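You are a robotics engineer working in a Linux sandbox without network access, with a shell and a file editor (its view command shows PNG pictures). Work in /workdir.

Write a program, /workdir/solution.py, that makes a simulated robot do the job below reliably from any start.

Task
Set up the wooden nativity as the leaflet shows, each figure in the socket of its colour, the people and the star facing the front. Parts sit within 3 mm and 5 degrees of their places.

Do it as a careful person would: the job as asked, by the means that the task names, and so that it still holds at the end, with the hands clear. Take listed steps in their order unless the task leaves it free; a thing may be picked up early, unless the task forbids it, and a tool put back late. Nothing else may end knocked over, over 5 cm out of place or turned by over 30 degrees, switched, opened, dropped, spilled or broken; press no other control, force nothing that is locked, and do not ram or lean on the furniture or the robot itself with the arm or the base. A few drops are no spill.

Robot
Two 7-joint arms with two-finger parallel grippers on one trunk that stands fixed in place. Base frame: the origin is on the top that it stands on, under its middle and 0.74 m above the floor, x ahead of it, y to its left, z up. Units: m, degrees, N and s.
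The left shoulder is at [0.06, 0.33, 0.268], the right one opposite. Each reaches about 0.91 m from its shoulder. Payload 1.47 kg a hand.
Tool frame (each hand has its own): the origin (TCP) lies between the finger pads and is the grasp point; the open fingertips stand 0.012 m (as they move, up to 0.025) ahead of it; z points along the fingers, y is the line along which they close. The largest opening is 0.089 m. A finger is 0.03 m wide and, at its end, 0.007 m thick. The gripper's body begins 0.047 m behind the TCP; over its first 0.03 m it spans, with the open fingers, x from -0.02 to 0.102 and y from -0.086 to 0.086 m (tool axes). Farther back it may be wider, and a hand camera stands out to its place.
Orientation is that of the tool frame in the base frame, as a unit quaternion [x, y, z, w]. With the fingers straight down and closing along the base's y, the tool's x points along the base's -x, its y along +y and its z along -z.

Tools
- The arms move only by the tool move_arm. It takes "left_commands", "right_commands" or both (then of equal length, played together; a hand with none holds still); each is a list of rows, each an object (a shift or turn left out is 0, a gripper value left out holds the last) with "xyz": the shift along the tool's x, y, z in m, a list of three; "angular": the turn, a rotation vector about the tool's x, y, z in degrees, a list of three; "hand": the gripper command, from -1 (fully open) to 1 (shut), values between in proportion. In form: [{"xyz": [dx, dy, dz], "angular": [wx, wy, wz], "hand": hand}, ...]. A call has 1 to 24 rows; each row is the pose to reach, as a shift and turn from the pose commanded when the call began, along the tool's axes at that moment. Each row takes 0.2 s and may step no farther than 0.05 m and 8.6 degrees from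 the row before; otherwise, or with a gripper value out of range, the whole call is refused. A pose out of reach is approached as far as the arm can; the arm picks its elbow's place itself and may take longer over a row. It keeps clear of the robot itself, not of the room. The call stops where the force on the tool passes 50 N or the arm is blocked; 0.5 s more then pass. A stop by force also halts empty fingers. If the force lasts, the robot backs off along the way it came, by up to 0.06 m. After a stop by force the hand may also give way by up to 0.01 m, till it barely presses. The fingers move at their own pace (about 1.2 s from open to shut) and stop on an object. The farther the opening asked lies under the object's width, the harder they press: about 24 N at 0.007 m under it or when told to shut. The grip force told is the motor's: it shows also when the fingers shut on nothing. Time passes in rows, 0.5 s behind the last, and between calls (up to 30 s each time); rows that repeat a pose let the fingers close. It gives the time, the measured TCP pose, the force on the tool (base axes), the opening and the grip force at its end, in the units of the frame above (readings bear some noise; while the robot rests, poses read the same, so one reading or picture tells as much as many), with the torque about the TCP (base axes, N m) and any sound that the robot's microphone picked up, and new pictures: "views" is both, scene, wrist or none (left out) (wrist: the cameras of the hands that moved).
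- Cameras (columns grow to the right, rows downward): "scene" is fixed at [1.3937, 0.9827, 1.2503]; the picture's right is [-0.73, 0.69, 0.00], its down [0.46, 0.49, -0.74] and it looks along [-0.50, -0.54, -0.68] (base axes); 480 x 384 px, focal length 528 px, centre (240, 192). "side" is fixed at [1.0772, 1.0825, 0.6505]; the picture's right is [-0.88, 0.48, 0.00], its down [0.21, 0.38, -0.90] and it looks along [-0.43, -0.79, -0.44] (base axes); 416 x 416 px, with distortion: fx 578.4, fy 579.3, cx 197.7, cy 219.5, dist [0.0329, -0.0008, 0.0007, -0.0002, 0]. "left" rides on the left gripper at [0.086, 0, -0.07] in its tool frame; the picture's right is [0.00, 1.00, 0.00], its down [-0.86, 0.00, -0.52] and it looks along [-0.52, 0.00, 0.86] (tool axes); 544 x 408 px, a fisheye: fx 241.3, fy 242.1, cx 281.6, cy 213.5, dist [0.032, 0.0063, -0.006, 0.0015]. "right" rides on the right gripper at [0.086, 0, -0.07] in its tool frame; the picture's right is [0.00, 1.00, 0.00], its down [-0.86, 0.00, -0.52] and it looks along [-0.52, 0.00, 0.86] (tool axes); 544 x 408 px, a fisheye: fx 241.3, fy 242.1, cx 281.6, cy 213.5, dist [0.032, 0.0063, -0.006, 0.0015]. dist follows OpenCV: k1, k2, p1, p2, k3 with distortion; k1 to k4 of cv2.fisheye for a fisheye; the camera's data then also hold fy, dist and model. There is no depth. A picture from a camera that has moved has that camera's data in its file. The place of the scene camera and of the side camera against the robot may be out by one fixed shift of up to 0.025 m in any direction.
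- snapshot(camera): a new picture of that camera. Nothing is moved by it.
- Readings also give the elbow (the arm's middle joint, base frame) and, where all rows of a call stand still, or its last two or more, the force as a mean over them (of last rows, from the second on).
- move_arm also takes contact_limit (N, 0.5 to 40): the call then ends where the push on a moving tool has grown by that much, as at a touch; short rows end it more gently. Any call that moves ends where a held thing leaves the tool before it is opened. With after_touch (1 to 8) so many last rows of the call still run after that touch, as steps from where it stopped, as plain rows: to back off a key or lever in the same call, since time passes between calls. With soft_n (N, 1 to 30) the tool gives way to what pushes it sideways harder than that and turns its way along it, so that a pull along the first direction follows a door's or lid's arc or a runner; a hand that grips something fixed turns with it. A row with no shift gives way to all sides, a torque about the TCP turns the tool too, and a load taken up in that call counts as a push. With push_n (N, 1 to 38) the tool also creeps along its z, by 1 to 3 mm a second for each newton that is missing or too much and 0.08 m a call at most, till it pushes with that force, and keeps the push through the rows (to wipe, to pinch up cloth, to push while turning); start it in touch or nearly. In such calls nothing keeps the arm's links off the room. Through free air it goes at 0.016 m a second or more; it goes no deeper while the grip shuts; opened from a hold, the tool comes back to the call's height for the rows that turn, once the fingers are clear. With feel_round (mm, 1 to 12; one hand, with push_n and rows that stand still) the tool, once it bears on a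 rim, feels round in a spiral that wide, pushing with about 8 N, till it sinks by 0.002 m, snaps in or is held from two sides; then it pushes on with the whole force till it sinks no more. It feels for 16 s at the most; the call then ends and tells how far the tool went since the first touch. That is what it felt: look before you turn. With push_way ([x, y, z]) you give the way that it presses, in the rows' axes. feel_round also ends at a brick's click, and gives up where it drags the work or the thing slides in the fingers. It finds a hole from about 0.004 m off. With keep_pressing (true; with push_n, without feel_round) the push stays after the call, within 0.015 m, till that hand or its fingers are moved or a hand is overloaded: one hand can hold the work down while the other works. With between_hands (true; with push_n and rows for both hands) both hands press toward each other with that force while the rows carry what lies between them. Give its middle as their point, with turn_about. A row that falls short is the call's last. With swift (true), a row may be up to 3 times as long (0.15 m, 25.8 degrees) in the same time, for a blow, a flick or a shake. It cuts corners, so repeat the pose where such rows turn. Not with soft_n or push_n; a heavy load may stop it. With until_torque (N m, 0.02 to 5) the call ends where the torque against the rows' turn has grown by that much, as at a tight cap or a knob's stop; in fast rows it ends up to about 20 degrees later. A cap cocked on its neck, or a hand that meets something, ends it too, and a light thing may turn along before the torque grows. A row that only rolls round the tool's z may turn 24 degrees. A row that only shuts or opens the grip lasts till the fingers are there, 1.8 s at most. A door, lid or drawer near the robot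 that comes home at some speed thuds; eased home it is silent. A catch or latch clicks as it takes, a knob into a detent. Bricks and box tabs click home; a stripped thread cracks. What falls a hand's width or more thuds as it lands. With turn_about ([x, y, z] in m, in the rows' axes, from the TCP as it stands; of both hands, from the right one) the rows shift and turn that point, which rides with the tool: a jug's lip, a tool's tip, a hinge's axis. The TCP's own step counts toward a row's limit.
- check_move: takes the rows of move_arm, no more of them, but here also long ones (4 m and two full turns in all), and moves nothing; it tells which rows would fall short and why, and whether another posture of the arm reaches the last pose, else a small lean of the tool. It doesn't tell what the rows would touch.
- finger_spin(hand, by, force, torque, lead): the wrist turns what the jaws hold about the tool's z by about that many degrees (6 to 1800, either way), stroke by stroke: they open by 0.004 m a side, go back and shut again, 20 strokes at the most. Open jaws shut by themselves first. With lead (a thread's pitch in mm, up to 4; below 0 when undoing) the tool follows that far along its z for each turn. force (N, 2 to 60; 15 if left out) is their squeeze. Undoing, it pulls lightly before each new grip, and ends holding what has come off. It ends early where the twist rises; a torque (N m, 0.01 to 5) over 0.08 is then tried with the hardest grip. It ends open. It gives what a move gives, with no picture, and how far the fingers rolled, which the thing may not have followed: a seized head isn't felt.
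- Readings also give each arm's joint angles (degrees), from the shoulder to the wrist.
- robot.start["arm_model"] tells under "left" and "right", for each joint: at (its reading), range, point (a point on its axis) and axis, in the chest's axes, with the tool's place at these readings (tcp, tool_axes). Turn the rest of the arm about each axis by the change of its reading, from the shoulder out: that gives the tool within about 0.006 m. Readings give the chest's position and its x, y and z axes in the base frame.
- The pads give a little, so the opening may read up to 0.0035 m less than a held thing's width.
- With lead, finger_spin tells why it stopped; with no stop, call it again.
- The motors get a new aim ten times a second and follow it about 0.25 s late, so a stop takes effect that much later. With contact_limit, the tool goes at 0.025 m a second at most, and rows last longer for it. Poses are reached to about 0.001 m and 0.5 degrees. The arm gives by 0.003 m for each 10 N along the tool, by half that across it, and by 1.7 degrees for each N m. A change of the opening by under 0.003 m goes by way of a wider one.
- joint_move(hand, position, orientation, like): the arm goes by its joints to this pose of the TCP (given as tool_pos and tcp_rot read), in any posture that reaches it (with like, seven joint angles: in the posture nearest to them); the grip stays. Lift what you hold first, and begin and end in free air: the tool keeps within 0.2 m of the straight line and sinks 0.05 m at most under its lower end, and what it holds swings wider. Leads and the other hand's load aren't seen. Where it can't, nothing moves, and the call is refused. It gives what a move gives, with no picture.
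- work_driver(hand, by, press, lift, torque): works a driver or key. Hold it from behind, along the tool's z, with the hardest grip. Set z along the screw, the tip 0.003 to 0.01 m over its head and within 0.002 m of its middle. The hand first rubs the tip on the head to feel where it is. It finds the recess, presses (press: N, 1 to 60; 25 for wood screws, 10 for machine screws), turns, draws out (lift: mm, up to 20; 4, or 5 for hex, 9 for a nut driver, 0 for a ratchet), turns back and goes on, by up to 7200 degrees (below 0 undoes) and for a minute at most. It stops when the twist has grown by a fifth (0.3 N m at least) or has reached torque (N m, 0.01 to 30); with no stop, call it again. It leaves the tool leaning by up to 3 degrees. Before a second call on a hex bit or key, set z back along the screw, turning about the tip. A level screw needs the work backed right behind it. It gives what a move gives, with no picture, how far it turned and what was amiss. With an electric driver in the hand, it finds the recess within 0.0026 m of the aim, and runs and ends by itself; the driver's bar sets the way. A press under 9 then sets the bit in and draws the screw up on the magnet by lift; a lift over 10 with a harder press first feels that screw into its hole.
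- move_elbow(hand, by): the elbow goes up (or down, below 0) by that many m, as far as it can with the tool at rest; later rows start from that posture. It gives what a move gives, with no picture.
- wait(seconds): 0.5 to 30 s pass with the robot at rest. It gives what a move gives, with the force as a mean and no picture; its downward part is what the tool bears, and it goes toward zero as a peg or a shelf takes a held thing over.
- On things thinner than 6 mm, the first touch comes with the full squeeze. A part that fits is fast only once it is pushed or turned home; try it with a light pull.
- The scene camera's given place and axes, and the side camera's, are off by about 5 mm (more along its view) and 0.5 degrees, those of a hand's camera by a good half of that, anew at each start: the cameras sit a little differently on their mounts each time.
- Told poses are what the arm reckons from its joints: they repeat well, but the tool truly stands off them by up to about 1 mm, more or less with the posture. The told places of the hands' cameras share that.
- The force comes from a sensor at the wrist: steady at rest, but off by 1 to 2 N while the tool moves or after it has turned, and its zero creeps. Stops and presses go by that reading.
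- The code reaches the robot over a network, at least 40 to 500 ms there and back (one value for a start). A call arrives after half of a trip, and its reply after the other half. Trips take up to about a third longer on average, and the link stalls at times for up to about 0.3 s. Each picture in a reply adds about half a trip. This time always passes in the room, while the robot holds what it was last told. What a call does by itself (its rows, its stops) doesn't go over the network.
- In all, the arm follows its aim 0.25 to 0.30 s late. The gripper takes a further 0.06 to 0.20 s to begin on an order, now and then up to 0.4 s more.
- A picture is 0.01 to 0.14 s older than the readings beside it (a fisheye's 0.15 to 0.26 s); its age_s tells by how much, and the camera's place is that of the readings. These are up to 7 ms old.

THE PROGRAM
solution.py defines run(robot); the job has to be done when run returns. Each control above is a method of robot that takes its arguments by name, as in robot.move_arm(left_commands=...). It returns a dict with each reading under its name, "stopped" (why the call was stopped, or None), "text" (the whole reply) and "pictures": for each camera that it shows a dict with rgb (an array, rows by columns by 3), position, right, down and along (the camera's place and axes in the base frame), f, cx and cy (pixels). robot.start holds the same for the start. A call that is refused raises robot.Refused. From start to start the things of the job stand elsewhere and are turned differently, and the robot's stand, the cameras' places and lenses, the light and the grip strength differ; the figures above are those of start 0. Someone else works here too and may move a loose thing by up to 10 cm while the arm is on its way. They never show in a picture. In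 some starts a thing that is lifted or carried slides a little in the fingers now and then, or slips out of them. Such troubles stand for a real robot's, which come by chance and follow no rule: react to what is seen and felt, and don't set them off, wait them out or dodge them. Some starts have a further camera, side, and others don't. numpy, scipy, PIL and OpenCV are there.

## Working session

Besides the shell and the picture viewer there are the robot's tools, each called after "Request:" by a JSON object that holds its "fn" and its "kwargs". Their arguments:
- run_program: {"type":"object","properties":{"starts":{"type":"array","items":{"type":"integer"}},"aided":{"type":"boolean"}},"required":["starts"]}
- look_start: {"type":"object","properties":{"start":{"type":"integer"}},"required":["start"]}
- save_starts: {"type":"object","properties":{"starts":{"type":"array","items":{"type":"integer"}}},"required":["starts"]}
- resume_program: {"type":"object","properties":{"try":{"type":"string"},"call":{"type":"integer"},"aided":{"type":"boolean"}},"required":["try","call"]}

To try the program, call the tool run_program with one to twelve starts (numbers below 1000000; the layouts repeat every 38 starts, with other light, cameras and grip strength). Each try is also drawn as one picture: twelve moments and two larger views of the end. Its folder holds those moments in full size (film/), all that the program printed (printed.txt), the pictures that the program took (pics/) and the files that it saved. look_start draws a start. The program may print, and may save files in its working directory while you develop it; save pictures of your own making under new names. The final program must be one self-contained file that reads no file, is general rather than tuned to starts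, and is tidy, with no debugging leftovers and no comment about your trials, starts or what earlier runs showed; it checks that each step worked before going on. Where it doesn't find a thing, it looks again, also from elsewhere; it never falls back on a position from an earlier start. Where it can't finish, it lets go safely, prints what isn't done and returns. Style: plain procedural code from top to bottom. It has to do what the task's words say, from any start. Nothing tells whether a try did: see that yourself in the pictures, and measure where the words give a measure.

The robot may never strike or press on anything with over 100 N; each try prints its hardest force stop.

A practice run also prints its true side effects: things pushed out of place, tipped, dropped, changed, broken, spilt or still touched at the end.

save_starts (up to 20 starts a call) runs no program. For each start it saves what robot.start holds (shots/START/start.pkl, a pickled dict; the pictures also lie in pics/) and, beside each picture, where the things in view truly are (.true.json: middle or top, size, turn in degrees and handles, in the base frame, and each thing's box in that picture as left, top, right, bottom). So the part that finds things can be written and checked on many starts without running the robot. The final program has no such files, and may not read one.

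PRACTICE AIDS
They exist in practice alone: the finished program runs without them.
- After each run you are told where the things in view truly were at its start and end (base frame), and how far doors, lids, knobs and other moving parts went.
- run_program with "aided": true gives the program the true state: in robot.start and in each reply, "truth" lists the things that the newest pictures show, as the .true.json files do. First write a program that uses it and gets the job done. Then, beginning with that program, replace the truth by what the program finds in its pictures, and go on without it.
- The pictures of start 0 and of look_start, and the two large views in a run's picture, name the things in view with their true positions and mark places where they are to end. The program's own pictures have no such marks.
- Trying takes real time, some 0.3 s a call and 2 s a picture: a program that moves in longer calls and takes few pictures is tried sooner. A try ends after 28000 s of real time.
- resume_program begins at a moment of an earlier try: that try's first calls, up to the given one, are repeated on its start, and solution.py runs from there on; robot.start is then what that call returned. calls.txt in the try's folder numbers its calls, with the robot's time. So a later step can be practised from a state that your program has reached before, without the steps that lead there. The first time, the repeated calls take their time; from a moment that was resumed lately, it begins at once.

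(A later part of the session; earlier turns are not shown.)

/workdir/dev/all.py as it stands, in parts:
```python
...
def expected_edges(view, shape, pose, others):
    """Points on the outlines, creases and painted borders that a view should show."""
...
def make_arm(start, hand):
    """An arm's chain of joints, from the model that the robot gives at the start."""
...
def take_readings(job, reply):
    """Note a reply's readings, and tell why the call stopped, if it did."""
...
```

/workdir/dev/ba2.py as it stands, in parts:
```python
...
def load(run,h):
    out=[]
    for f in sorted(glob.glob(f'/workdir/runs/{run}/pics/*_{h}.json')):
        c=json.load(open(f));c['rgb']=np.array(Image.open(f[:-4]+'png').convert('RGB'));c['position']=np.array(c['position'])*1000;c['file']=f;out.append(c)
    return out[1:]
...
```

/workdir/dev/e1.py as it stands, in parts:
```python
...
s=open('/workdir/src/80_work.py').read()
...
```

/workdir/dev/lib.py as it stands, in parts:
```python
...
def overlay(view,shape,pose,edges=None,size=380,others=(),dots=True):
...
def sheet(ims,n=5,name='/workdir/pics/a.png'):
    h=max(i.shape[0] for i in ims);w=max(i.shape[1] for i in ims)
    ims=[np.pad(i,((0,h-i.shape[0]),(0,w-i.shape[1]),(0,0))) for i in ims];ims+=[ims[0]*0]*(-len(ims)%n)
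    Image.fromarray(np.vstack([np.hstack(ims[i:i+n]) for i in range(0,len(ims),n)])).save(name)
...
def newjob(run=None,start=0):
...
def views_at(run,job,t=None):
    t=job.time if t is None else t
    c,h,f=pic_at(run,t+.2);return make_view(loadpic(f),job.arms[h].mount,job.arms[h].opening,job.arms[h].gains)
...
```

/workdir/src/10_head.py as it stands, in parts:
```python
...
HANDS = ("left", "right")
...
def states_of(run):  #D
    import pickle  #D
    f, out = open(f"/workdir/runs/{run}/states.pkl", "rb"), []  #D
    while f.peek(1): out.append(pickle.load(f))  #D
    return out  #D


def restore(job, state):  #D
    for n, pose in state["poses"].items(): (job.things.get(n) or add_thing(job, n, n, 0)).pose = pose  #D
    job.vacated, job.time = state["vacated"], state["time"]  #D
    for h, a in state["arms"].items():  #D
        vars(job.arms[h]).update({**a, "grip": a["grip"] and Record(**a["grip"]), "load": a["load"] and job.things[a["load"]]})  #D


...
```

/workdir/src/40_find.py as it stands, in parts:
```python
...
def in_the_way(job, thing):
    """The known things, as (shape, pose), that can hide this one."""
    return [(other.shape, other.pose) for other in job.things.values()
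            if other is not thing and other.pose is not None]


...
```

```bash
cd /workdir && cat src/30_vision.py src/40_find.py
```

```text
# ---------------------------------------------------------------- pictures

def project(view, points):
    """Where points appear in a hand camera's fisheye picture."""
    local = (points - view.pose[:3, 3]) @ view.pose[:3, :3]
    off_axis = np.sqrt(local[..., 0] ** 2 + local[..., 1] ** 2) + 1e-9
    angle = np.minimum(np.arctan2(off_axis, local[..., 2]), 1.6)
    square, (k1, k2, k3, k4) = angle * angle, view.dist
    bent = angle * (1 + square * (k1 + square * (k2 + square * (k3 + square * k4))))
    return local[..., :2] * (bent / off_axis)[..., None] * view.focal + view.centre


def sample(image, pixels):
    grid = np.asarray(pixels, np.float32).reshape(len(pixels), -1, 2)
    values = cv2.remap(image, grid, None, cv2.INTER_LINEAR)
    return values.reshape(pixels.shape[:-1] + image.shape[2:])


def nearest_pixels(image, pixels):
    """Rows and columns of the nearest pixels; outside the picture, those of its border."""
    return (np.clip(pixels[..., 1] + 0.5, 0, image.shape[0] - 1).astype(int),
            np.clip(pixels[..., 0] + 0.5, 0, image.shape[1] - 1).astype(int))


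def look_up(image, pixels):
    return image[nearest_pixels(image, pixels)]


TINTS = (16, 64, 40)


def tint_numbers(rgb):
    """Each colour's cell in a table of brightness, redness and yellowness."""
    red, green, blue = np.moveaxis(np.sqrt(np.clip(rgb, 0, 1) + 0.02), -1, 0)
    cells = ((red + green + blue) / 3 * 16, (red - green + 0.24) / 0.012, (green - blue + 0.24) / 0.02)
    return np.ravel_multi_index([cell.astype(int) for cell in cells], TINTS, mode="clip")


def tint_shares(tints):
    counts = np.bincount(tints, minlength=np.prod(TINTS)).reshape(TINTS)
    return gaussian_filter(counts.astype(np.float32) / len(tints), 0.6).ravel()


@functools.cache
def paint_shares():
    """For each paint, how often it shows each tint under changing light."""
    random, count = np.random.default_rng(0), 60000
    blends = random.dirichlet([0.6, 0.8, 0.5, 0.08], count)
    gains = np.exp(random.normal(0, 0.08, (count, 1)) + random.normal(0, 0.012, (count, 3)))
    grain = random.normal(0, 1.5, (count, 3))
    return np.array([tint_shares(tint_numbers((blends @ (looks + [SHEEN]) * gains + grain) / 255))
                     for looks in PAINT.values()])


def make_view(picture, mount, opening, gains=(1, 1, 1)):
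    """A picture with its camera, which truly sits at mount from its told pose; gains undo its colour cast."""
    told = shift(*np.array(picture["position"]) * 1000)
    axes = np.c_[picture["right"], picture["down"], picture["along"]]
    told[:3, :3] = Rotation.from_matrix(axes).as_matrix()
    rgb = np.asarray(picture["rgb"], np.float32) * np.float32(gains) / 255
    view = Record(picture=picture, told=told, pose=told @ mount, rgb=rgb, light=cv2.GaussianBlur(rgb ** 2.2, (0, 0), 0.6),
                  focal=np.array([picture["f"], picture["fy"]]), dist=np.array(picture["dist"]),
                  centre=np.array([picture["cx"], picture["cy"]]) - 0.5)
    rows, columns = np.indices(rgb.shape[:2])
    clear = np.hypot(columns - view.centre[0], rows - view.centre[1]) < 1.11 * view.focal[0]
    clear = np.pad(clear[4:-4, 4:-4], 4).astype(np.uint8)
    steps = np.array(list(itertools.product(np.linspace(-1, 1, 5), repeat=3)))
    for middle, half in zip(*hand_boxes(opening)):
        if abs(middle[0]) < 10:
            outline = project(view, moved(view.pose @ inverse(CAMERA), middle + half * steps))
            outline = cv2.convexHull(outline.astype(np.int32))
            cv2.fillConvexPoly(clear, outline, 0)
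    view.clear = cv2.erode(clear, np.ones((5, 5), np.uint8)) > 0
    view.tints = tint_numbers(rgb)
    down, right = np.gradient(np.log(view.light + 0.01), axis=(0, 1))
    ways = (down - 1j * right) ** 2  # Squared, so that a line has one value whichever way it runs.
    view.lines = gaussian_filter(view.clear * ways.sum(2) / (abs(ways).sum(2) + 0.03), 0.8)
    return view


def hidden(eye, points, triangles, slack=0.6):
    """Which points have one of the triangles between themselves and the eye."""
    rays, spokes = (points - eye).astype(np.float32), (triangles - eye).astype(np.float32)
    walls = np.cross(spokes[:, [1, 2, 0]], spokes[:, [2, 0, 1]])
    volumes = (walls[:, 0] * spokes[:, 0]).sum(1)
    walls = walls[volumes < -1e-3] / volumes[volumes < -1e-3, None, None]
    u, v, w = (rays @ walls[:, i].T for i in range(3))
    beyond = 1 + slack / np.linalg.norm(rays, axis=1, keepdims=True)
    return ((u > 0) & (v > 0) & (w > 0) & (u + v + w > beyond)).any(1)


def in_sight(view, shape, pose, points, others):
    """Which of a shape's points the camera sees; others are (shape, pose) that may be in the way."""
    eye, world = view.pose[:3, 3], moved(pose, points)
    seen = look_up(view.clear, project(view, world))
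    for other, place in [(shape, pose)] + list(others):
        middle = moved(place, other.middle) - eye
        near = seen & (np.linalg.norm(np.cross(unit(world - eye), middle), axis=1) < other.radius)
        if near.any():
            back = inverse(place)
            seen[near] = ~hidden(moved(back, eye), moved(back, world[near]), other.solid)
    return seen


def expected_edges(view, shape, pose, others):
    """Points on the outlines, creases and painted borders that a view should show."""
    edges, eye = shape.edges, moved(inverse(pose), view.pose[:3, 3])
    facing = (unit(eye - shape.corners[:, 0]) * shape.normals).sum(1)[edges.faces]
    outline = (facing[:, 0] * facing[:, 1] < 0) & ~edges.flat
    painted = edges.paints[:, 0] != edges.paints[:, 1]
    chosen = np.flatnonzero(outline | ((facing.min(1) > 0.2) & (painted | edges.sharp)))
    rays = edges.points[chosen] - eye
    spans = np.linalg.norm(np.cross(edges.ways[chosen], rays), axis=1) / (rays ** 2).sum(1)
    run = np.cumsum(spans * edges.lengths[chosen] * view.focal[0])
    chosen = chosen[np.unique(run // max(2.0, run[-1] / 700), return_index=True)[1]]
    chosen = chosen[in_sight(view, shape, pose, edges.points[chosen], others)]
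    points, ways = edges.points[chosen], edges.ways[chosen]
    near_side = facing[chosen].argmax(1)
    outward = unit(np.cross(ways, points - eye))
    inner = shape.corners[edges.faces[chosen, near_side]].mean(1) - points
    outward *= -np.sign((outward * inner).sum(1))[:, None]
    past = eye + (points + 0.7 * outward - eye) * 3
    free = outline[chosen] & ~hidden(eye, past, shape.solid)
    return Record(points=points, ways=ways, outward=outward, free=free,
                  inside=edges.paints[chosen, near_side], flat=edges.flat[chosen],
                  outside=np.where(painted[chosen] & ~outline[chosen],
                                   edges.paints[chosen, 1 - near_side], -1),
                  weights=np.where(free | painted[chosen], 1.0, 0.35))


def find_edges(view, pose, edges, reach):
    """Note, across each expected edge, where the picture has edges and how well they suit it."""
    edges.pixels = project(view, moved(pose, edges.points))
    along = unit(project(view, moved(pose, edges.points + 0.1 * edges.ways)) - edges.pixels)
    outward = project(view, moved(pose, edges.points + 0.1 * edges.outward)) - edges.pixels
    edges.across = unit(outward - along * (outward * along).sum(1, keepdims=True))
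    steps = np.arange(-reach - 1, reach + 1.1, 0.5)
    line = edges.pixels[:, None] + edges.across[:, None] * steps[:, None]
    light = sum(sample(view.light, line + along[:, None] * aside) for aside in (-1, 0, 1)) / 3
    rise = light[:, 2:] - light[:, :-2]
    slope = np.linalg.norm(rise / np.sqrt(light.mean(1, keepdims=True) + 0.01), axis=2)
    before, here, after = slope[:, :-2], slope[:, 1:-1], slope[:, 2:]
    peak = (here > before) & (here >= after)
    edges.offsets = steps[2:-2] + peak * 0.25 * (after - before) / np.maximum(
        2 * here - before - after, 1e-9)
    change = (rise / (light[:, 2:] + light[:, :-2] + 0.012))[:, 1:-1]
    contrast = (change ** 2).sum(2)
    edges.merits = peak * contrast / (contrast + 0.1 ** 2) * look_up(view.clear, line[:, 2:-2])

    inside, outside = LIT[edges.inside], LIT[edges.outside]
    agreement = (unit(change) * unit((outside - inside) / (outside + inside))[:, None]).sum(2)
    known = (edges.outside >= 0) & (edges.inside != PAINTS.index("hole"))
    edges.merits[known] *= np.clip(0.3 + agreement[known], 0.02, 1)


def match_edges(view, pose, edges, blur):
    """For each edge: how many pixels off the likeliest picture edge lies, and how sure that is."""
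    now = ((project(view, moved(pose, edges.points)) - edges.pixels) * edges.across).sum(1)
    misses = edges.offsets - now[:, None]
    votes = edges.merits ** 2 * np.exp(-0.5 * (misses / blur) ** 2)
    total = votes.sum(1) + 1e-9
    return (votes * misses).sum(1) / total, total / (total + 0.1)


def nudged(pose, frame, change):
    """A pose after a small shift and turn (six numbers) along and about the axes of a frame."""
    return frame @ shift(*change[:3]) @ turn(*change[3:]) @ inverse(frame) @ pose


def edge_slopes(view, pose, edges, frame):
    """How far each edge moves across itself, in pixels, for each of the six numbers of a nudge."""
    world = moved(pose, edges.points)
    pixels = project(view, world[:, None] + np.r_[np.zeros((1, 3)), np.eye(3) * 0.01])
    pull = ((pixels[:, 1:] - pixels[:, :1]) * edges.across[:, None]).sum(2) * 100
    lever = np.radians(np.cross(world - frame[:3, 3], pull))
    return np.c_[pull @ frame[:3, :3], lever @ frame[:3, :3]]


def fit(shape, pose, views, play, others=(), frame=None, reaches=(6, 3)):
    """Fit a shape's edges to the views.

    play is how far the pose may be off, along and about the axes of the frame (by default the
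    base's axes at the shape's origin).  The result has the pose, the share of the edges that the
    pictures bear out, their number, and the doubt that is left in the six numbers.
    """
    frame = shift(*pose[:3, 3]) if frame is None else frame
    stiffness = np.diag(1 / np.maximum(play, 1e-4) ** 2)
    start, change, sights, normal = pose, np.zeros(6), [], stiffness
    for reach in reaches:
        sights = [(view, expected_edges(view, shape, pose, others)) for view in views]
        sights = [(view, edges) for view, edges in sights if len(edges.points) > 5]
        for view, edges in sights:
            find_edges(view, pose, edges, reach)
            edges.slopes = edge_slopes(view, pose, edges, frame)
        for blur in np.repeat(np.geomspace(reach / 2, max(reach / 6, 0.55), 3), 2):
            normal, pull = stiffness.copy(), -stiffness @ change
            for view, edges in sights:
                misses, trust = match_edges(view, pose, edges, blur)
                weighted = edges.slopes.T * trust * edges.weights / max(blur, 1) ** 2
                normal += weighted @ edges.slopes
                pull += weighted @ misses
            change += np.linalg.solve(normal, pull)
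            pose = nudged(start, frame, change)
    borne_out = count = 0.0
    for view, edges in sights:
        edges.misses, edges.trust = match_edges(view, pose, edges, 0.5)
        borne_out += edges.trust @ edges.weights
        count += edges.weights.sum()
    return Record(pose=pose, support=borne_out / (count + 5), count=count, sights=sights,
                  change=change, doubt=np.linalg.inv(normal))


def calibrate(arm, plinth, views, others):
    """Find how a hand's camera sits on its mount, and its colour cast, from its views of the plinth."""
    def as_pose(numbers):
        return shift(*numbers[:3]) @ turn(*numbers[3:])

    def misses(numbers):
        place = plinth.pose @ shift(*numbers[6:8]) @ turn(z=numbers[8])
        rows = [numbers[:6] / (5, 5, 5, 1, 1, 1)]
        for view, found, weight in sightings:
            pose = view.told @ as_pose(numbers[:6]) @ inverse(view.pose) @ found.pose
            rows.append(weight @ np.r_[pose[:3, 3] - place[:3, 3], turn_between(place, pose)])
        return np.concatenate(rows)

    wobble = np.diag([0.3, 0.3, 0.3, 0.08, 0.08, 0.08]) ** 2
    starts = [search_plinth([view], heading(plinth.pose[:3, 0]) + np.arange(-3, 4)) for view in views]
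    for reaches in ((10, 5, 3), (5, 3)):
        fits = [fit(plinth.shape, plinth.pose if start is None else start, [view], (3, 3, 3, 0.4, 0.4, 0.6),
                    others, reaches=reaches) for view, start in zip(views, starts)]
        sightings = [(view, found, np.linalg.cholesky(np.linalg.inv(found.doubt + wobble)).T)
                     for view, found in zip(views, fits) if found.support > 0.45 and found.count > 250]
        numbers = least_squares(misses, np.zeros(9), loss="soft_l1", f_scale=2).x
        arm.mount = as_pose(numbers[:6])
        arm.rest = misses(numbers)[6:].reshape(-1, 6), [round(f.support, 2) for f in fits], numbers  #D
        plinth.pose = plinth.pose @ shift(*numbers[6:8]) @ turn(z=numbers[8])
        for view in views:
            view.pose = view.told @ arm.mount
        starts = [plinth.pose] * len(views)
    top = moved(plinth.pose, plinth.shape.skin.points[plinth.shape.skin.normals[:, 2] > 0.5] * (0.9, 0.9, 1))
    colours = np.concatenate([look_up(view.rgb, project(view, top))[look_up(view.clear, project(view, top))]
                              for view in views])
    lit = np.array_split(colours[np.argsort(colours[:, 1])], 20)[17:19]
    arm.gains = LIT_PLINTH / np.concatenate(lit).mean(0)
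    return len(sightings)


# ---------------------------------------------------------------- finding things

def in_the_way(job, thing):
    """The known things, as (shape, pose), that can hide this one."""
    return [(other.shape, other.pose) for other in job.things.values()
            if other is not thing and other.pose is not None]


def depth_picture(view, others):
    """For each pixel: the distance to the known thing that it shows, and that thing's number."""
    depths = np.where(view.clear, 2000, 0).astype(np.float32)
    owners = np.full(depths.shape, -1, np.int8)
    for number, (shape, pose) in enumerate(others):
        points = moved(pose, shape.skin.points)
        pixels = project(view, points)
        seen = look_up(view.clear, pixels)
        is_slab = shape.high[2] < 30 and shape.radius > 150
        if seen.any() and not is_slab:
            distances = np.linalg.norm(points[seen] - view.pose[:3, 3], axis=1)
            spots = np.full(depths.shape, 2000, np.float32)
            np.minimum.at(spots, nearest_pixels(spots, pixels[seen]), distances)
            spread = np.sqrt(shape.skin.area / len(points)) * view.focal[0] / np.median(distances)
            spots = cv2.erode(spots, np.ones((2 * round(0.7 * spread) + 1,) * 2))
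            owners[spots < depths] = number
            depths = np.minimum(depths, spots)
    return depths, owners


def colour_clues(shape, view, others):
    """A view with the odds for each of a shape's paints, as against the ground and the known things."""
    shares, used = paint_shares(), np.unique(shape.skin.paints)
    grounds = [number for number in map(PAINTS.index, GROUNDS) if number not in used]
    anything, likes = shares.mean(0)[view.tints] + 1e-6, shares[grounds][:, view.tints]
    nearby = [cv2.blur(share, (61, 61)) + 0.01 for share in likes / (likes.sum(0) + anything)]
    wanted = (0.8 * shares[used] + 0.15 * shares[used].mean(0))[:, view.tints]
    odds = np.log(0.25 + wanted / ((likes * nearby).sum(0) + 0.6 * anything))
    depths, owners = depth_picture(view, others)
    width = int(90 * view.focal[0] / view.pose[2, 3])
    for paint, picture in zip(used, odds):
        if shape.radius < 92:
            picture -= np.maximum(cv2.blur(picture, (width, width)) + 0.5, 0)
        explained = np.array([paint in other.skin.paints for other, _ in others] + [False])[owners]
        picture[explained & (picture > 0)] = 0
    return Record(view=view, odds=odds, depths=depths, lines=view.lines * (owners < 0))


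def colour_score(shape, poses, clues, count):
    """For each pose: how strongly the colours speak for the shape there, and how many pixels it covers."""
    skin, turns = shape.skin, poses[:, :3, :3].swapaxes(1, 2)
    points, normals = skin.points[:count] @ turns + poses[:, None, :3, 3], skin.normals[:count] @ turns
    paints, score, covered = np.unique(skin.paints, return_inverse=True)[1][:count], 0, 0
    for clue in clues:
        rays, pixels = clue.view.pose[:3, 3] - points, nearest_pixels(clue.depths, project(clue.view, points))
        distances = np.sqrt(np.einsum("ijk,ijk->ij", rays, rays))
        areas = np.maximum(np.einsum("ijk,ijk->ij", rays, normals), 0) / distances ** 3
        areas *= (distances < clue.depths[pixels] - 4) * (clue.view.focal[0] ** 2 * skin.area / len(paints))
        score = score + (areas * clue.odds[(paints, *pixels)]).sum(1)
        covered = covered + areas.sum(1)
    return score, covered


def line_score(shape, poses, clues, count):
    """For each pose: how well the lines in the pictures run along the shape's sharp and painted edges."""
    edges, turns = shape.edges, poses[:, :3, :3].swapaxes(1, 2)
    run = np.cumsum(edges.lengths * (edges.sharp | edges.flat))
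    chosen = np.searchsorted(run, (np.arange(count) + 0.5) * run[-1] / count)
    points, ways = edges.points[chosen] @ turns + poses[:, None, :3, 3], edges.ways[chosen] @ turns
    normals, score = [shape.normals[faces] @ turns for faces in edges.faces[chosen].T], 0
    for clue in clues:
        front, back = (np.einsum("ijk,ijk->ij", clue.view.pose[:3, 3] - points, sides) > 0 for sides in normals)
        pixels = project(clue.view, points)
        along = (project(clue.view, points + ways) - pixels) @ (1, 1j) + 1e-6
        lines = (look_up(clue.lines, pixels) * along.conj() / along).real
        score += (lines * abs(along) * (front | back)).sum(1) * run[-1] / count
    return score


def as_poses(rotations, positions=0):
    poses = np.tile(np.eye(4), (len(rotations), 1, 1))
    poses[:, :3, :3], poses[:, :3, 3] = rotations.as_matrix(), positions
    return poses


def likely_poses(job, thing, clues, area, fallen):
    """A few poses in an area that the pictures speak for: standing ones, or else any at all.

    Guesses begin with one point of the skin at a spot where the views agree on its paint, and the
    best of them are bred for some rounds.
    """
    shape, random, room = thing.shape, job.random, surroundings(job, thing)
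    flips = Rotation.create_group("O" if fallen else "C2")
    freedom = np.array([fallen, fallen, 1])

    def levels(spots):
        return np.where(random.random(len(spots)) < 0.5, thing.level, ground(room, spots, rim=0))

    def scores(poses, samples, with_lines):
        return np.concatenate([colour_score(shape, batch, clues, samples)[0]
                               + (3 * line_score(shape, batch, clues, samples) if with_lines else 0)
                               for batch in np.array_split(poses, len(poses) * samples // 15000 + 1)])

    x0, x1, y0, y1 = area
    count = int((x1 - x0) * (y1 - y0) / (2 if fallen else 6)) + 20000
    anchors = random.integers(0, len(shape.skin.points), count)
    spots = random.uniform((x0, y0, 0), (x1, y1, 0), (count, 3))
    spots[:, 2] = levels(spots) + (random.exponential(25, count) if fallen else shape.skin.points[anchors, 2])
    paints, heat = np.unique(shape.skin.paints, return_inverse=True)[1][anchors], np.zeros(count)
    for clue in clues:
        pixels = nearest_pixels(clue.depths, project(clue.view, spots))
        in_front = np.linalg.norm(spots - clue.view.pose[:3, 3], axis=1) < clue.depths[pixels] - 4
        heat += clue.odds[(paints, *pixels)] * in_front
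    hottest = np.argsort(-heat)[:count // 12]
    cells = np.c_[spots[hottest] // (shape.radius / 8), paints[hottest]]
    hottest = np.repeat(hottest[np.sort(np.unique(cells, axis=0, return_index=True)[1])[:500]], 50 if fallen else 15)
    count = len(hottest)
    poses = as_poses(Rotation.from_rotvec(random.uniform(-np.pi, np.pi, (count, 1)) * UP)
                     * Rotation.from_rotvec(random.normal(0, 0.5, (count, 3)) * random.random((count, 1)) * fallen)
                     * flips[random.integers(0, len(flips), count)])
    poses[:, :3, 3] = spots[hottest] - (poses[:, :3, :3] @ shape.skin.points[anchors[hottest], :, None])[..., 0]

    step, detail = min(shape.radius / 3, 9 + shape.radius / 20), 1 + int(shape.radius / 70)
    pivot = shift(*shape.middle * (1, 1, fallen))
    rounds = [(25, 70, 1), (50, 25, 0.6), (80, 14, 0.35), (120, 9, 0.2), (200, 7, 0.1)]
    for samples, kept, scatter in sorted(rounds * (1 + fallen)) + [(300, 5, 0)]:
        poses, best = poses[np.argsort(-scores(poses, samples * detail, scatter < 1))] @ pivot, []
        while len(poses) and len(best) < kept * (1 + fallen):
            best.append(poses[0])
            poses = poses[(np.linalg.norm(poses[:, :3, 3] - poses[0, :3, 3], axis=1) > step)
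                          | (np.linalg.norm(poses[:, :3, :3] - poses[0, :3, :3], axis=(1, 2)) > 1.2)]
        children = np.repeat(best, 24, axis=0)
        turns, shifts = random.normal(0, scatter, (2, len(children), 3))
        turns = Rotation.from_rotvec(turns * freedom * 25 / detail / (1 + fallen), degrees=True)
        children[:, :3, :3] = turns.as_matrix() @ children[:, :3, :3]
        children[:, :3, 3] += shifts * step * ((0.45, 0.45, 0.45) if fallen else (0.7, 0.7, 0))
        children[::5] = children[::5] @ as_poses(flips[random.integers(1, len(flips), len(children[::5]))])
        if not fallen:
            children[::3, 2, 3] = levels(children[::3, :3, 3])
        poses = np.r_[best, children] @ inverse(pivot)
    return poses[:len(best)]


def turn_to_marks(thing, pose, views, others):
    """Turn a thing about its axis to where its painted marks show; also tell how plainly they do."""
    shape, edges = thing.shape, thing.shape.edges
    points, faces = edges.points[edges.flat], edges.faces[edges.flat, 0]
    outward = np.cross(edges.ways[edges.flat], shape.normals[faces])
    outward *= np.sign(((points - shape.corners[faces].mean(1)) * outward).sum(1))[:, None]
    expected = unit(np.log(LIT[edges.paints[edges.flat, 0]] / LIT[edges.paints[edges.flat, 1]]))
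    yaws = np.arange(0, 360, 2 if thing.kind in PEOPLE else 180)
    poses = np.array([pose @ turn(z=yaw) for yaw in yaws])
    turns, scores = poses[:, :3, :3].swapaxes(1, 2), np.zeros(len(poses))
    inner, outer = ((points + aside * outward) @ turns + pose[:3, 3] for aside in (-1.1, 1.6))
    for view in views:
        rays, pixels = view.pose[:3, 3] - inner, project(view, inner)
        distances = np.linalg.norm(rays, axis=2)
        weights = np.maximum((rays * (shape.normals[faces] @ turns)).sum(2) / distances - 0.2, 0)
        weights *= (distances < look_up(depth_picture(view, others)[0], pixels)) * (view.focal[0] / distances) ** 2
        contrast = np.log((sample(view.light, pixels) + 0.005) / (sample(view.light, project(view, outer)) + 0.005))
        scores += (weights * (np.tanh(2 * (contrast * expected).sum(2)) - 0.2)) @ edges.lengths[edges.flat]
    best = scores.argmax()
    return poses[best], scores[best] - scores[abs((yaws - yaws[best] + 180) % 360 - 180) > 35].max()


def is_fallen(pose):
    return tilt(pose) > 6


def refit(job, thing, pose, views, reaches=(5, 3), seated=False):
    """Fit a thing that stands or lies somewhere; plain tells how surely the views show its front."""
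    others, plain, frame = in_the_way(job, thing), np.inf, None
    nearest = min(gap(view.pose, pose)[0] for view in views)
    views = [view for view in views if gap(view.pose, pose)[0] < max(1.6 * nearest, 380) + thing.shape.radius]
    play = (0.5, 0.5, 1.5, 1, 1, 8) if seated else (3, 3, 0, 0, 0, 8)
    if tilt(pose) > 1.5 and not seated:
        play, frame = (3, 3, 3 if len(views) > 1 else 0.2, 4, 4, 8), shift(*moved(pose, thing.shape.middle))
    found = fit(thing.shape, pose, views, play, others, frame, reaches)
    if thing.kind in MARKED:
        turned, plain = turn_to_marks(thing, found.pose, views, others)
        found = fit(thing.shape, turned, views, play, others, frame, (3,))
    found.plain = plain
    return found


def search(job, thing, views, area=TABLE, fallen=False):
    """Look in some views for a thing that stands, or that may also have fallen: the best fit, or None."""
    shape, room = thing.shape, surroundings(job, thing)
    clues = [colour_clues(shape, view, in_the_way(job, thing)) for view in views]

    def judged(pose):
        found = refit(job, thing, pose, views)
        (score,), (covered,) = colour_score(shape, found.pose[None], clues, 1500)
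        cloud = moved(found.pose, shape.cloud)
        found.colour = score / (covered + 30)
        apart = (room.tree.query(cloud)[0] < 4).mean() < (0.9 if thing.kind in ("baby", "gable") else 0.25)
        found.sound = apart and cloud[:, 2].min() > -5 and found.count > 60
        found.merit = score + 8 * (found.support - 0.25) * found.count - 1e6 * (not found.sound)
        return found

    def best_of(fits):
        return max(fits, key=lambda found: found.merit)

    fits = [judged(pose) for pose in [*likely_poses(job, thing, clues, area, False), thing.pose] if pose is not None]
    pose = best_of(fits).pose
    ray = sum(unit(view.pose[:3, 3] - pose[:3, 3]) / gap(view.pose, pose)[0] ** 3 for view in views)
    fits += [judged(shift(*ray / ray[2] * (level - pose[2, 3])) @ pose)
             for level in (thing.level, float(ground(room, pose[:3, 3], rim=0)))]
    best = best_of(fits + [judged(pose @ about(shape.middle, 180 * UP))])
    if fallen:
        free = best_of(map(judged, likely_poses(job, thing, clues, area, True)))
        free = best_of([judged(free.pose @ about(shape.middle, flip)) for flip in 180 * np.eye(4, 3)])
        note(job, "  free", free.pose[:3, 3], tilt(free.pose), free.support, free.merit, "| standing", best.support, best.merit)  #D
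        if thing.kind == "roof" and tilt(free.pose) > 90:
            free = judged(free.pose @ about(shape.middle, (0, 180, 0)))
        if np.radians(tilt(free.pose)) * shape.radius < 2.5:
            free = judged(shift(*free.pose[:3, 3]) @ turn(z=heading(free.pose[:3, 0])))
        best = free if free.merit > best.merit + 0.05 * abs(best.merit) else best
    job.last = best  #D
    note(job, "search", thing.name, best.pose[:3, 3], heading(best.pose[:3, 0]), tilt(best.pose), "sup", best.support, best.count, "col", best.colour, "plain", best.plain)  #D
    return best if best.sound and best.support > 0.4 and best.colour > 0.3 - best.support else None


def pattern(light, clear, blurs):
    """How much lighter or darker than its surroundings each pixel is, between -1 and 1."""
    shade, clear = np.log(light.sum(2) + 0.01), clear.astype(np.float32)
    fine, coarse = (gaussian_filter(shade * clear, blur) / (gaussian_filter(clear, blur) + 1e-6) for blur in blurs)
    return np.tanh(6 * (fine - coarse)) * clear


def search_plinth(views, yaws=np.arange(0, 360, 1.5), least=0.3):
    """Find the plinth, roughly: where its sockets match the dark spots in a plan of the table; or None."""
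    step, (x0, x1, y0, y1) = 3, TABLE
    spots = np.moveaxis(np.mgrid[x0:x1:step, y0:y1:step, 20:21], 0, -1)[:, :, 0]
    plans = [(sample(view.light, project(view, spots)), look_up(view.clear, project(view, spots))) for view in views]
    plan = sum(pattern(*plan, (0.7, 4)) for plan in plans) / (sum(clear for _, clear in plans) + 0.5)

    def match(yaw):
        sockets = np.zeros((129, 129))
        for outline in sockets_of_plinth():
            corners = (outline @ turn(z=yaw)[:2, :2].T)[:, ::-1] / step + 64
            cv2.fillConvexPoly(sockets, corners.round().astype(np.int32), 1)
        sockets = gaussian_filter(sockets, 3) - sockets
        scores = cv2.filter2D(plan, -1, sockets / abs(sockets).sum(), borderType=cv2.BORDER_CONSTANT)
        return scores.max(), shift(*spots.reshape(-1, 3)[scores.argmax(), :2]) @ turn(z=yaw)

    score, pose = max(map(match, yaws), key=lambda guess: guess[0])
    search_plinth.info = score  #D
    return pose if score > least else None


def search_leaflet(shape, left_views, right_views):
    """Find the leaflet, which the arms have to clear: the slope on whose print both hands agree."""
    for view in left_views + right_views:
        view.pattern = pattern(view.light, view.clear, (2.5, 8))
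    sheet = moved(turn(x=-LEAFLET_LEAN), np.mgrid[-440:441:10, :1, 20:270:10].T[:, 0])

    def agreement(x, yaw):
        pose = shift(x) @ turn(z=yaw)
        left, right = (np.mean([sample(view.pattern, project(view, moved(pose, sheet))) for view in views], 0)
                       for views in (left_views, right_views))
        along = np.convolve((left * right).mean(0), np.ones(42) / 42, "same")
        return along.max(), pose @ shift(sheet[0, along.argmax(), 0])

    score, pose = max((agreement(x, yaw) for x in range(140, 460, 5) for yaw in range(44, 137, 2)),
                      key=lambda guess: guess[0])
    fits = [fit(shape, pose @ shift(aside), left_views + right_views, (6, 1, 0, 0, 0, 1), frame=pose)
            for aside in range(-42, 43, 7)]
    search_leaflet.info = score, pose, [f.support for f in fits]  #D
    return max(fits, key=lambda found: found.support).pose if score > 0.06 else None
```

View /workdir/runs/017_start68/film.png

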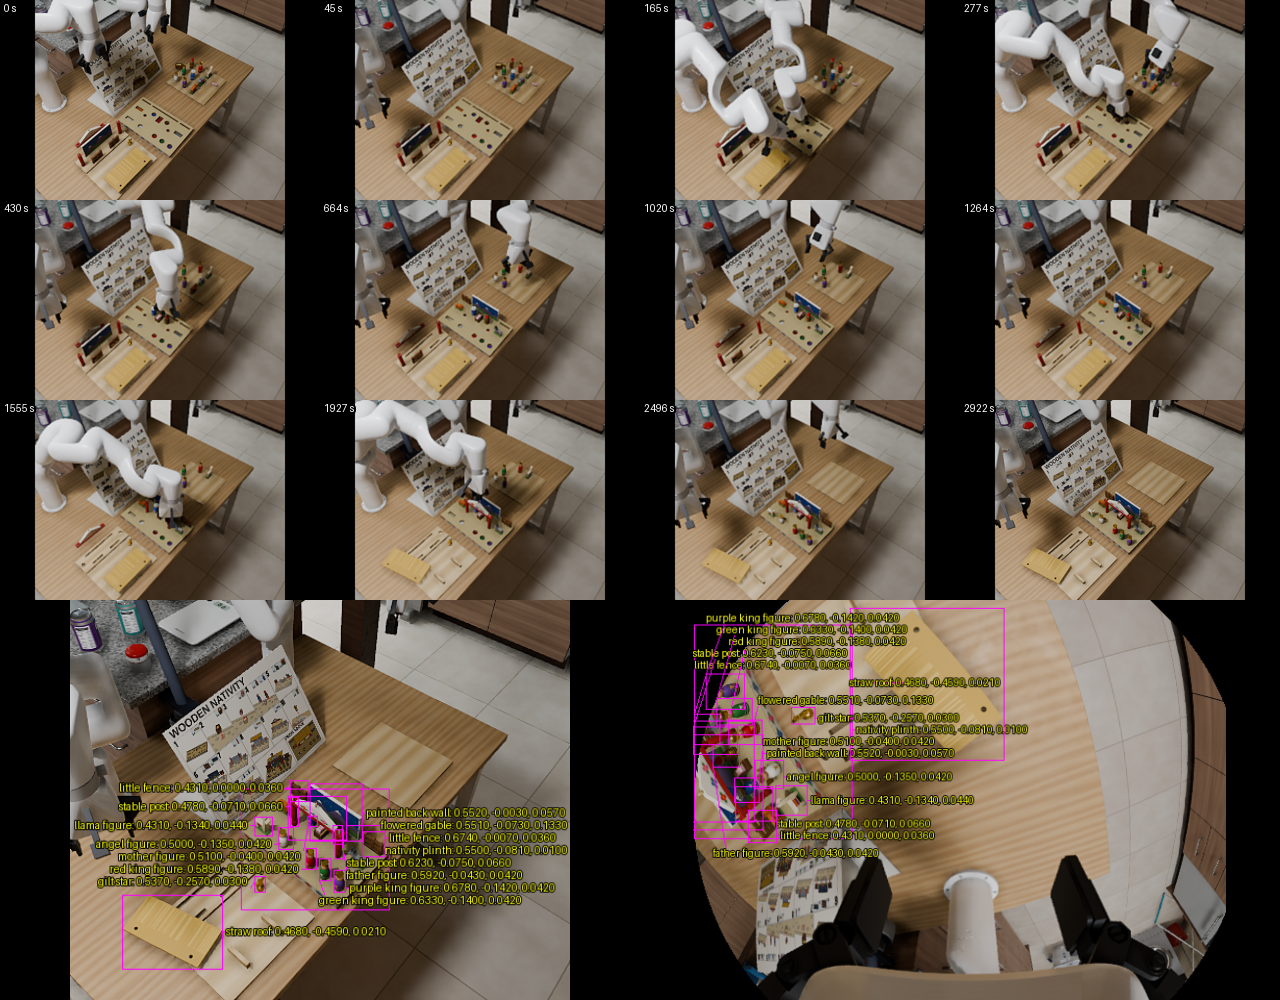

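```bash
cd /workdir && cat lg.sh; cat dev/e.py; ./lg.sh 017_start68 "manger 0" 60 | cut -c1-230
```

```text
#!/bin/bash
# lg.sh run pattern [n]
sed -n "/===== $2/,\$p" /workdir/runs/$1/log.txt | grep -v "travel\|glide stopped" | sed 's/stopped in row[^[]*//; s/  */ /g; s/\[ /[/g' | cut -c1-170 | head -${3:-30}
exec(open('/workdir/dev/lib.py').read())
# e.py RUN "[i,j,..]" cols : pictures by index
ps=sorted(runpics(sys.argv[1]));ims=[]
for i in eval(sys.argv[2]):
    im=np.array(Image.open(ps[i][2][:-4]+'png').convert('RGB'))[::-1,::-1].copy();cv2.putText(im,f'{i} {ps[i][1]}',(5,20),0,.6,(255,255,0),2);ims.append(im)
sheet(ims,int(sys.argv[3]) if len(sys.argv)>3 else 3)
 70.4 ===== manger 0
 70.4 off manger 398.02 69.33
 70.4 plan left final 24 [-0. 0. 40.91] [0. -0. -1.] [0. 1. 0.] 2 2.6924775 [0. 0.]
 105.3 see manger [-0.29 -0.68 0. ] [-0. -0. -1.57] sup 0.5 189 plain inf rival 0.67
 112.1 shut 24.2 -0.1 0.61 [0. 0.1 0.3]
 115.0 lifted 24.2 [0.2 -0.1 0.1]
 118.8 plinth [-0.22 0.43 1.09 0.09 -0.04 -0.12] 0.88 614
 118.8 held [-0.67 0.05 0.01 -0. 0.13 -0. ] 0.41 186 | slid [-1.42 0.18 -4.16] [-0. 15.23 0.01] 0.67 1
 135.4 plinth [1.85 -0.34 0.48 0.06 -0.12 0.08] 0.87 466
 135.4 held [0.5 0.01 0.12 0. 0.25 -0. ] 0.4 247 | slid [-0.63 0.17 -3.27] [-0.01 15.15 0.01] 0.7 2
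 140.1 plinth [0.21 -0.49 0.25 0.09 0.01 0.2 ] 0.88 549
 140.1 held [-0.5 0.04 0.02 -0. -0.09 0. ] 0.48 160 | slid [3.1 0.04 13.78] [-0. 32.92 0. ] 0.68 1
 151.8 plinth [1.28 -0.52 -0.41 0.01 -0.02 -0.15] 0.81 455
 151.8 held [-0.23 0.04 0.07 -0. -0.07 0. ] 0.46 210 | slid [-1.17 0.04 1.22] [-0. -0.36 0. ] 0.48 2
 156.6 insert 0 [-0.71 -0.13 3.74] [0.12 -0.06 0.1 ] [-0.2 0. 0.4]
 159.2 pushed [-0.71 -0.02 3.62] [-0.21 -0.21 0. ] [0. 1.2 8.4]
 164.7 wiggled [0.18 -0.44 3.93] [-0.05 -0.21 0. ] [1. -0.7 2.7]
 167.4 pushed [0.23 -0.29 3.82] [-0.29 -0.14 0.01] [0.4 0. 7.3]
 169.0 plinth [-1.34 0.81 0.7 0.09 -0.03 0.14] 0.89 540
 169.0 held [-0.59 0.03 -0.03 -0. -0.05 0. ] 0.5 157 | slid [-0.41 0.02 -0.24] [-0. -0.19 0. ] 0.51 1
 179.8 plinth [0.93 0.26 -0.27 -0.01 -0.03 -0.17] 0.8 454
 179.8 held [-0.37 0.05 0.02 -0. -0.05 0.01] 0.46 216 | slid [1.03 0.05 13.71] [-0. 32.36 0. ] 0.6 2
 184.2 insert 1 [5.57 5.87 20.02] [-21.01 -0.71 0.04] [-0.2 0.5 0.2]
 186.8 pushed [5.22 6.81 2.6 ] [-21.27 -0.82 0.08] [-1.4 1.2 7.9]
 192.3 wiggled [5.52 6.6 2.7 ] [-21.27 -0.82 0.08] [-0.1 -0.6 4.2]
 194.9 pushed [5.23 6.75 2.59] [-21.44 -0.79 0.01] [-1.5 0.5 8.6]
 196.6 plinth [-0.21 0.7 -0.14 0.1 -0.01 0.02] 0.88 563
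 196.6 held [0.71 -0.01 0.06 0. -0.1 -0. ] 0.2 113 | slid [3.96 -0. 6.78] [0. 5.22 -0. ] 0.44 1
 208.6 plinth [1.46 -0.33 -0.02 -0.07 -0.04 -0.15] 0.78 451
 208.6 held [1.97 -0.02 0.2 0. 0.32 -0. ] 0.29 148 | slid [5.26 -0.01 4.3 ] [0. -8.88 -0. ] 0.42 2
 210.8 insert 2 [4.08 5.16 14.38] [-11.73 -0.34 -0.01] [0. -0.1 0. ]
 212.4 pushed [1.74 7.99 16.02] [-12.23 -1.02 -0.08] [-0.1 -0.1 -0.2]
 213.9 wiggled [0.14 9.17 17.49] [-12.48 -1.28 -0.08] [0.2 -0.3 0. ]
 215.1 pushed [-1.35 10.44 22.05] [-12.95 -1.64 -0.03] [0. 0.2 -0.1]
 217.6 insert 3 [0.71 8.67 23.48] [-12.62 -1.31 -0. ] [-0.2 -0.1 -0.2]
 220.2 pushed [0.4 8.12 -2.72] [-12.62 -1.31 -0. ] [-0.7 1. 5. ]
 224.8 ===== manger 1
 231.2 plinth [1.91 -0.09 -0.43 0.05 -0.06 -0.17] 0.87 643
 231.2 see manger [-0.09 0.15 1.26] [0.26 -0.35 0.74] sup 0.54 162 plain inf rival 0.53
 237.3 plinth [-0.71 0.26 0.36 0.02 -0.03 0.07] 0.84 626
 240.6 plinth [0.28 -0.56 -0.19 0. -0.05 -0.11] 0.86 594
 243.6 plinth [0.9 -0.2 0.1 0.03 -0.12 -0.13] 0.87 638
 243.6 free [554.52 -74. 15. ] 21.97 0.59 18254.45 | standing 0.27 13439.63
 243.6 search manger [554.52 -74. 15. ] -178.39 21.97 sup 0.59 473.7 col 1.68 plain inf
 243.6 off manger 9.13 21.99
 243.6 plan right final 24 [0. 11. 38.91] [-0. 0. -1.] [-0. -1. 0.] 2 2.6029282 [0. 0.]
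 249.0 plinth [1.01 -0.25 0.05 0.05 -0.11 -0.03] 0.87 667
 249.0 see manger [-0.75 1.06 -0.26] [2.56 1.3 -1.12] sup 0.59 192 plain inf rival 0.58
 255.9 shut 24.2 -0.56 0.92 [-0.1 -0.4 0.4]
 259.1 lifted 24.2 [0. 0.1 -0.2]
 260.6 plinth [-0.04 -0.31 0.32 0.01 -0.08 -0.01] 0.86 625
 260.6 held [-1.5 0.07 -0.17 -0. -0.05 0.01] 0.39 164 | slid [-0.89 0.04 -1.53] [-0. 9.94 0.01] 0.49 1
 273.2 plinth [-2.21 0.13 -0.23 0.01 -0.04 -0.03] 0.89 440
 273.2 held [-1.07 0.17 -0.06 -0.01 -0.07 0.01] 0.58 239 | slid [-1. 0.59 -0.04] [-0.51 -2.49 -0.22] 0.65 2
 277.3 plinth [-0.39 0.49 -0.04 -0.02 -0.09 0.03] 0.87 587
 277.3 held [0.75 -0.04 0.13 0. -0. -0. ] 0.3 164 | slid [-0.44 -0.06 1.45] [0. -1.46 -0. ] 0.33 1
 281.0 insert 0 [0.2 0.16 10.74] [-0.11 -0.22 0.19] [-0.4 -0.6 -0.5]
 283.6 pushed [0.12 0.25 -0.16] [-0.11 -0.54 0.27] [-0.3 -0.9 7.4]
 288.8 ===== manger 2
 295.0 plinth [-0.22 0.31 0.14 0.06 -0.14 0.05] 0.88 625
```

```bash
cd /workdir && cat dev/lib.py; grep -n snapshot runs/017_start68/calls.txt | sed -n '22,34p'; ls runs/017_start68/pics | head -3
```

```text
import os;os.environ["OPENBLAS_NUM_THREADS"]="1"
import glob,json,pickle,time,sys
from PIL import Image
exec(compile(''.join(open(f).read() for f in sorted(glob.glob('/workdir/src/*.py'))),'/workdir/dev/all.py','exec'))
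open('/workdir/dev/all.py','w').write(''.join(open(f).read() for f in sorted(glob.glob('/workdir/src/*.py'))))
np.set_printoptions(precision=2,suppress=True,linewidth=200)
def loadpic(f):
    c=json.load(open(f));c['rgb']=np.array(Image.open(f[:-4]+'png').convert('RGB'));return c
def V(run,h):
    d=pickle.load(open('/workdir/dev/cal.pkl','rb'))[run[4:],h]
    return [make_view(loadpic(f),shift(*d[:3])@turn(*d[3:]),88.8) for f in sorted(glob.glob(f'/workdir/runs/{run}/pics/*_{h}.json'))[1:]]
def overlay(view,shape,pose,edges=None,size=380,others=(),dots=True):
    px=project(view,moved(pose,shape.cloud));px=np.clip(px,0,[544,408]);c=(px.min(0)+px.max(0))/2;r=(px.max(0)-px.min(0)).max()/2+7;s=size/2/r
    M=np.array([[-s,0,size/2+s*c[0]],[0,-s,size/2+s*c[1]]])
    im=cv2.warpAffine((view.rgb**.75*255).astype('u1'),M,(size,size),flags=cv2.INTER_CUBIC)
    if edges is None: edges=expected_edges(view,shape,pose,others);edges.trust=np.ones(len(edges.points))
    if dots:
      for p,t,w in zip(project(view,moved(pose,edges.points)),edges.trust,edges.weights):
        q=M@[*p,1];cv2.circle(im,(int(round(q[0])),int(round(q[1]))),1,((0,255,0) if w==1 else (0,255,255)) if t>.5 else (255,0,255),-1)
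    return im
def sheet(ims,n=5,name='/workdir/pics/a.png'):
    h=max(i.shape[0] for i in ims);w=max(i.shape[1] for i in ims)
    ims=[np.pad(i,((0,h-i.shape[0]),(0,w-i.shape[1]),(0,0))) for i in ims];ims+=[ims[0]*0]*(-len(ims)%n)
    Image.fromarray(np.vstack([np.hstack(ims[i:i+n]) for i in range(0,len(ims),n)])).save(name)
def P(x,y,z,yaw): return shift(x,y,z)@turn(z=yaw)
def desc(T): return f"({T[0,3]:.1f},{T[1,3]:.1f},{T[2,3]:.1f}) yaw {heading(T[:3,0]):.1f} tilt {tilt(T):.1f}"
survey0=survey
def survey(s,run='007'):
    d=glob.glob(f'/workdir/runs/{run}_start{s}')[0];log,truth=pickle.load(open(d+'/log.pkl','rb'))
    fs=[f for f in sorted(glob.glob(d+'/pics/*.png')) if '/000_' not in f]
    for (h,p,o,q),f in zip(log,fs): p['rgb']=np.array(Image.open(f).convert('RGB'))
    return log,truth
NAMES={'nativity plinth':'plinth','painted back wall':'wall','little fence':'fence','stable post':'post','straw roof':'roof','flowered gable':'gable','gilt star':'star'}
def true_poses(truth):
    out=[]
    for t in truth:
        k=NAMES.get(t['name'],t['name'].replace(' figure',''));T=P(t['centre'][0]*1000,t['centre'][1]*1000,t['foot_top_z'][0]*1000,t['yaw'])
        if k=='llama':T=T@shift(-1.5)
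        if k=='angel':T=T@shift(0,-.7)
        if not any(k==a and gap(T,b)[0]<5 for a,b in out): out.append((k,T))
    return out
def runpics(run):
    fs=[f for f in sorted(glob.glob(f'/workdir/runs/{run}/pics/*.json')) if '/000_' not in f]
    return [(int(os.path.basename(f).split('_')[0]),'left' if 'left' in os.path.basename(f) else 'right',f) for f in fs]
def newjob(run=None,start=0):
    st=pickle.load(open(f'/workdir/shots/{start%38}/start.pkl','rb'))
    job=Record(robot=None,arms={h:make_arm(st,h) for h in HANDS},things={},parts=[],vacated=[],plinth_in_doubt=False,shapes=SH(),random=np.random.default_rng(0));take_readings(job,st)
    for name,kind,place,depth,under in STEPS:
        p=add_thing(job,name,kind,28 if kind=='roof' else 8);p.place,p.depth,p.under,p.mishaps=place,depth,under,0;job.parts.append(p)
    for n in('plinth','leaflet','rack'):add_thing(job,n,n,0)
    if run:
        poses,m=pickle.load(open(f'/workdir/runs/{run}/survey.pkl','rb'))
        for n,T in poses.items(): job.things[n].pose=T
        for h in HANDS: job.arms[h].mount=m[h]
    return job
SH=functools.cache(all_shapes)
def layout(s):
    job=newjob('008_start0',s);tr=[]
    for f in glob.glob(f'/workdir/shots/{s}/pics/*.true.json'):
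        d=json.load(open(f));tr+=d if isinstance(d,list) else d['things']
    tp=dict(true_poses([t for t in tr if 'centre' in t and 'foot_top_z' in t]))
    if 'roof' not in tp: return
    job.things['plinth'].pose=tp['plinth'];roof=job.things['roof'];roof.pose=tp['roof'];job.things['rack'].pose=shift(z=-28)@tp['roof']
    yaw=heading(tp['plinth'][:3,0]);half=95 if abs(yaw-90)<45 else 160
    job.things['leaflet'].pose=P(min(tp['plinth'][0,3]-half-40,330),tp['plinth'][1,3],0,90)
    for k in('gable','star'): job.things[k].pose=tp.get(k)
    for p in job.parts[:11]: p.pose=places(job,p)[0]
    for p in job.parts[14:]: p.pose=tp.get(p.kind)
    return job,roof,yaw
def pic_at(run,t):
    ts=[float(l.split()[1]) for l in open(f'/workdir/runs/{run}/calls.txt') if l.split()[0].isdigit() and 'snapshot' in l]
    ps=sorted(runpics(run));ts=ts[-len(ps):]
    return ps[int(np.argmin(abs(np.array(ts)-t)))]
def view_at(run,t,opening=30):
    c,h,f=pic_at(run,t);m=pickle.load(open(f'/workdir/runs/{run}/survey.pkl','rb'))[1][h]
    return make_view(loadpic(f),m,opening)
def raw(view,box=None,z=1):
    im=(view.rgb**.75*255).astype('u1')[::-1,::-1]
    if box: im=im[box[1]:box[3],box[0]:box[2]]
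    return cv2.resize(im,None,fx=z,fy=z,interpolation=cv2.INTER_CUBIC)
def job_at(run,tag,k=0,t=None,back=0):
    S=states_of(run);i=[i for i,s in enumerate(S) if s['tag'].startswith(tag) and (t is None or abs(s['time']-t)<.06)][k]
    st=pickle.load(open(f'/workdir/runs/{run}/first.pkl','rb'));job=newjob(None,0);job.arms={h:make_arm(st,h) for h in HANDS};take_readings(job,st)
    restore(job,S[i-back]);return job
def views_at(run,job,t=None):
    t=job.time if t is None else t
    c,h,f=pic_at(run,t+.2);return make_view(loadpic(f),job.arms[h].mount,job.arms[h].opening,job.arms[h].gains)
def note(job,*w):
    if VERB: print(*[round(x,2) if isinstance(x,float) else x for x in w])
VERB=0
def truth_of(s):
    tr=[]
    for f in glob.glob(f'/workdir/shots/{s%38}/pics/*.true.json'):
        d=json.load(open(f));tr+=d if isinstance(d,list) else d['things']
    out={}
    for k,T in true_poses([t for t in tr if 'centre' in t and 'foot_top_z' in t]): out.setdefault(k,[]).append(T)
    return out
def svload(run):
    poses,vs,res=pickle.load(open(f'/workdir/dev/sv_{run}.pkl','rb'));job=newjob(None,0)
    for n,T in poses.items(): job.things[n].pose=T
    views=[]
    for i,(p,T,g) in enumerate(vs):
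        v=make_view(p,np.eye(4),88.8,g[i<6]);v.pose=T;views.append(v)
    return job,views,res
46:46 70.7 s snapshot
49:49 105.6 s snapshot
57:57 119.1 s snapshot
59:59 135.7 s snapshot
61:61 140.4 s snapshot
63:63 152.1 s snapshot
69:69 169.3 s snapshot
71:71 180.1 s snapshot
77:77 196.9 s snapshot
79:79 208.9 s snapshot
92:92 231.5 s snapshot
95:95 237.7 s snapshot
97:97 240.9 s snapshot
000_left.json
000_left.png
000_right.json
```

```bash
cd /workdir && cat > dev/z.py <<'EOF'
exec(open('/workdir/dev/lib.py').read())
# z.py RUN part t1 t2 ... : zoomed pictures at these log times, plain and with the pose believed afterwards
run,name=sys.argv[1:3];S=states_of(run);top=[];bot=[]
st=pickle.load(open(f'/workdir/runs/{run}/first.pkl','rb'))
for t in map(float,sys.argv[3:]):
    i=[i for i,s in enumerate(S) if abs(s['time']-t)<.06][0]
    job=newjob(None,0);job.arms={h:make_arm(st,h) for h in HANDS};take_readings(job,st);restore(job,S[i])
    v=views_at(run,job);p=job.things[name]
    big=Record(cloud=p.shape.middle+(p.shape.cloud-p.shape.middle)*1.7)
    try: e=expected_edges(v,p.shape,p.pose,in_the_way(job,p));e.trust=np.ones(len(e.points))
    except IndexError: continue
    a=overlay(v,big,p.pose,e,300,dots=False);cv2.putText(a,str(t),(3,15),0,.5,(255,255,0),1);top.append(a);bot.append(overlay(v,big,p.pose,e,300))
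sheet(top+bot,len(top))
EOF
timeout 200 python3 dev/z.py 017_start68 manger 105.3 118.8 135.4 140.1 151.8 179.8
```

```text
(no output)
```

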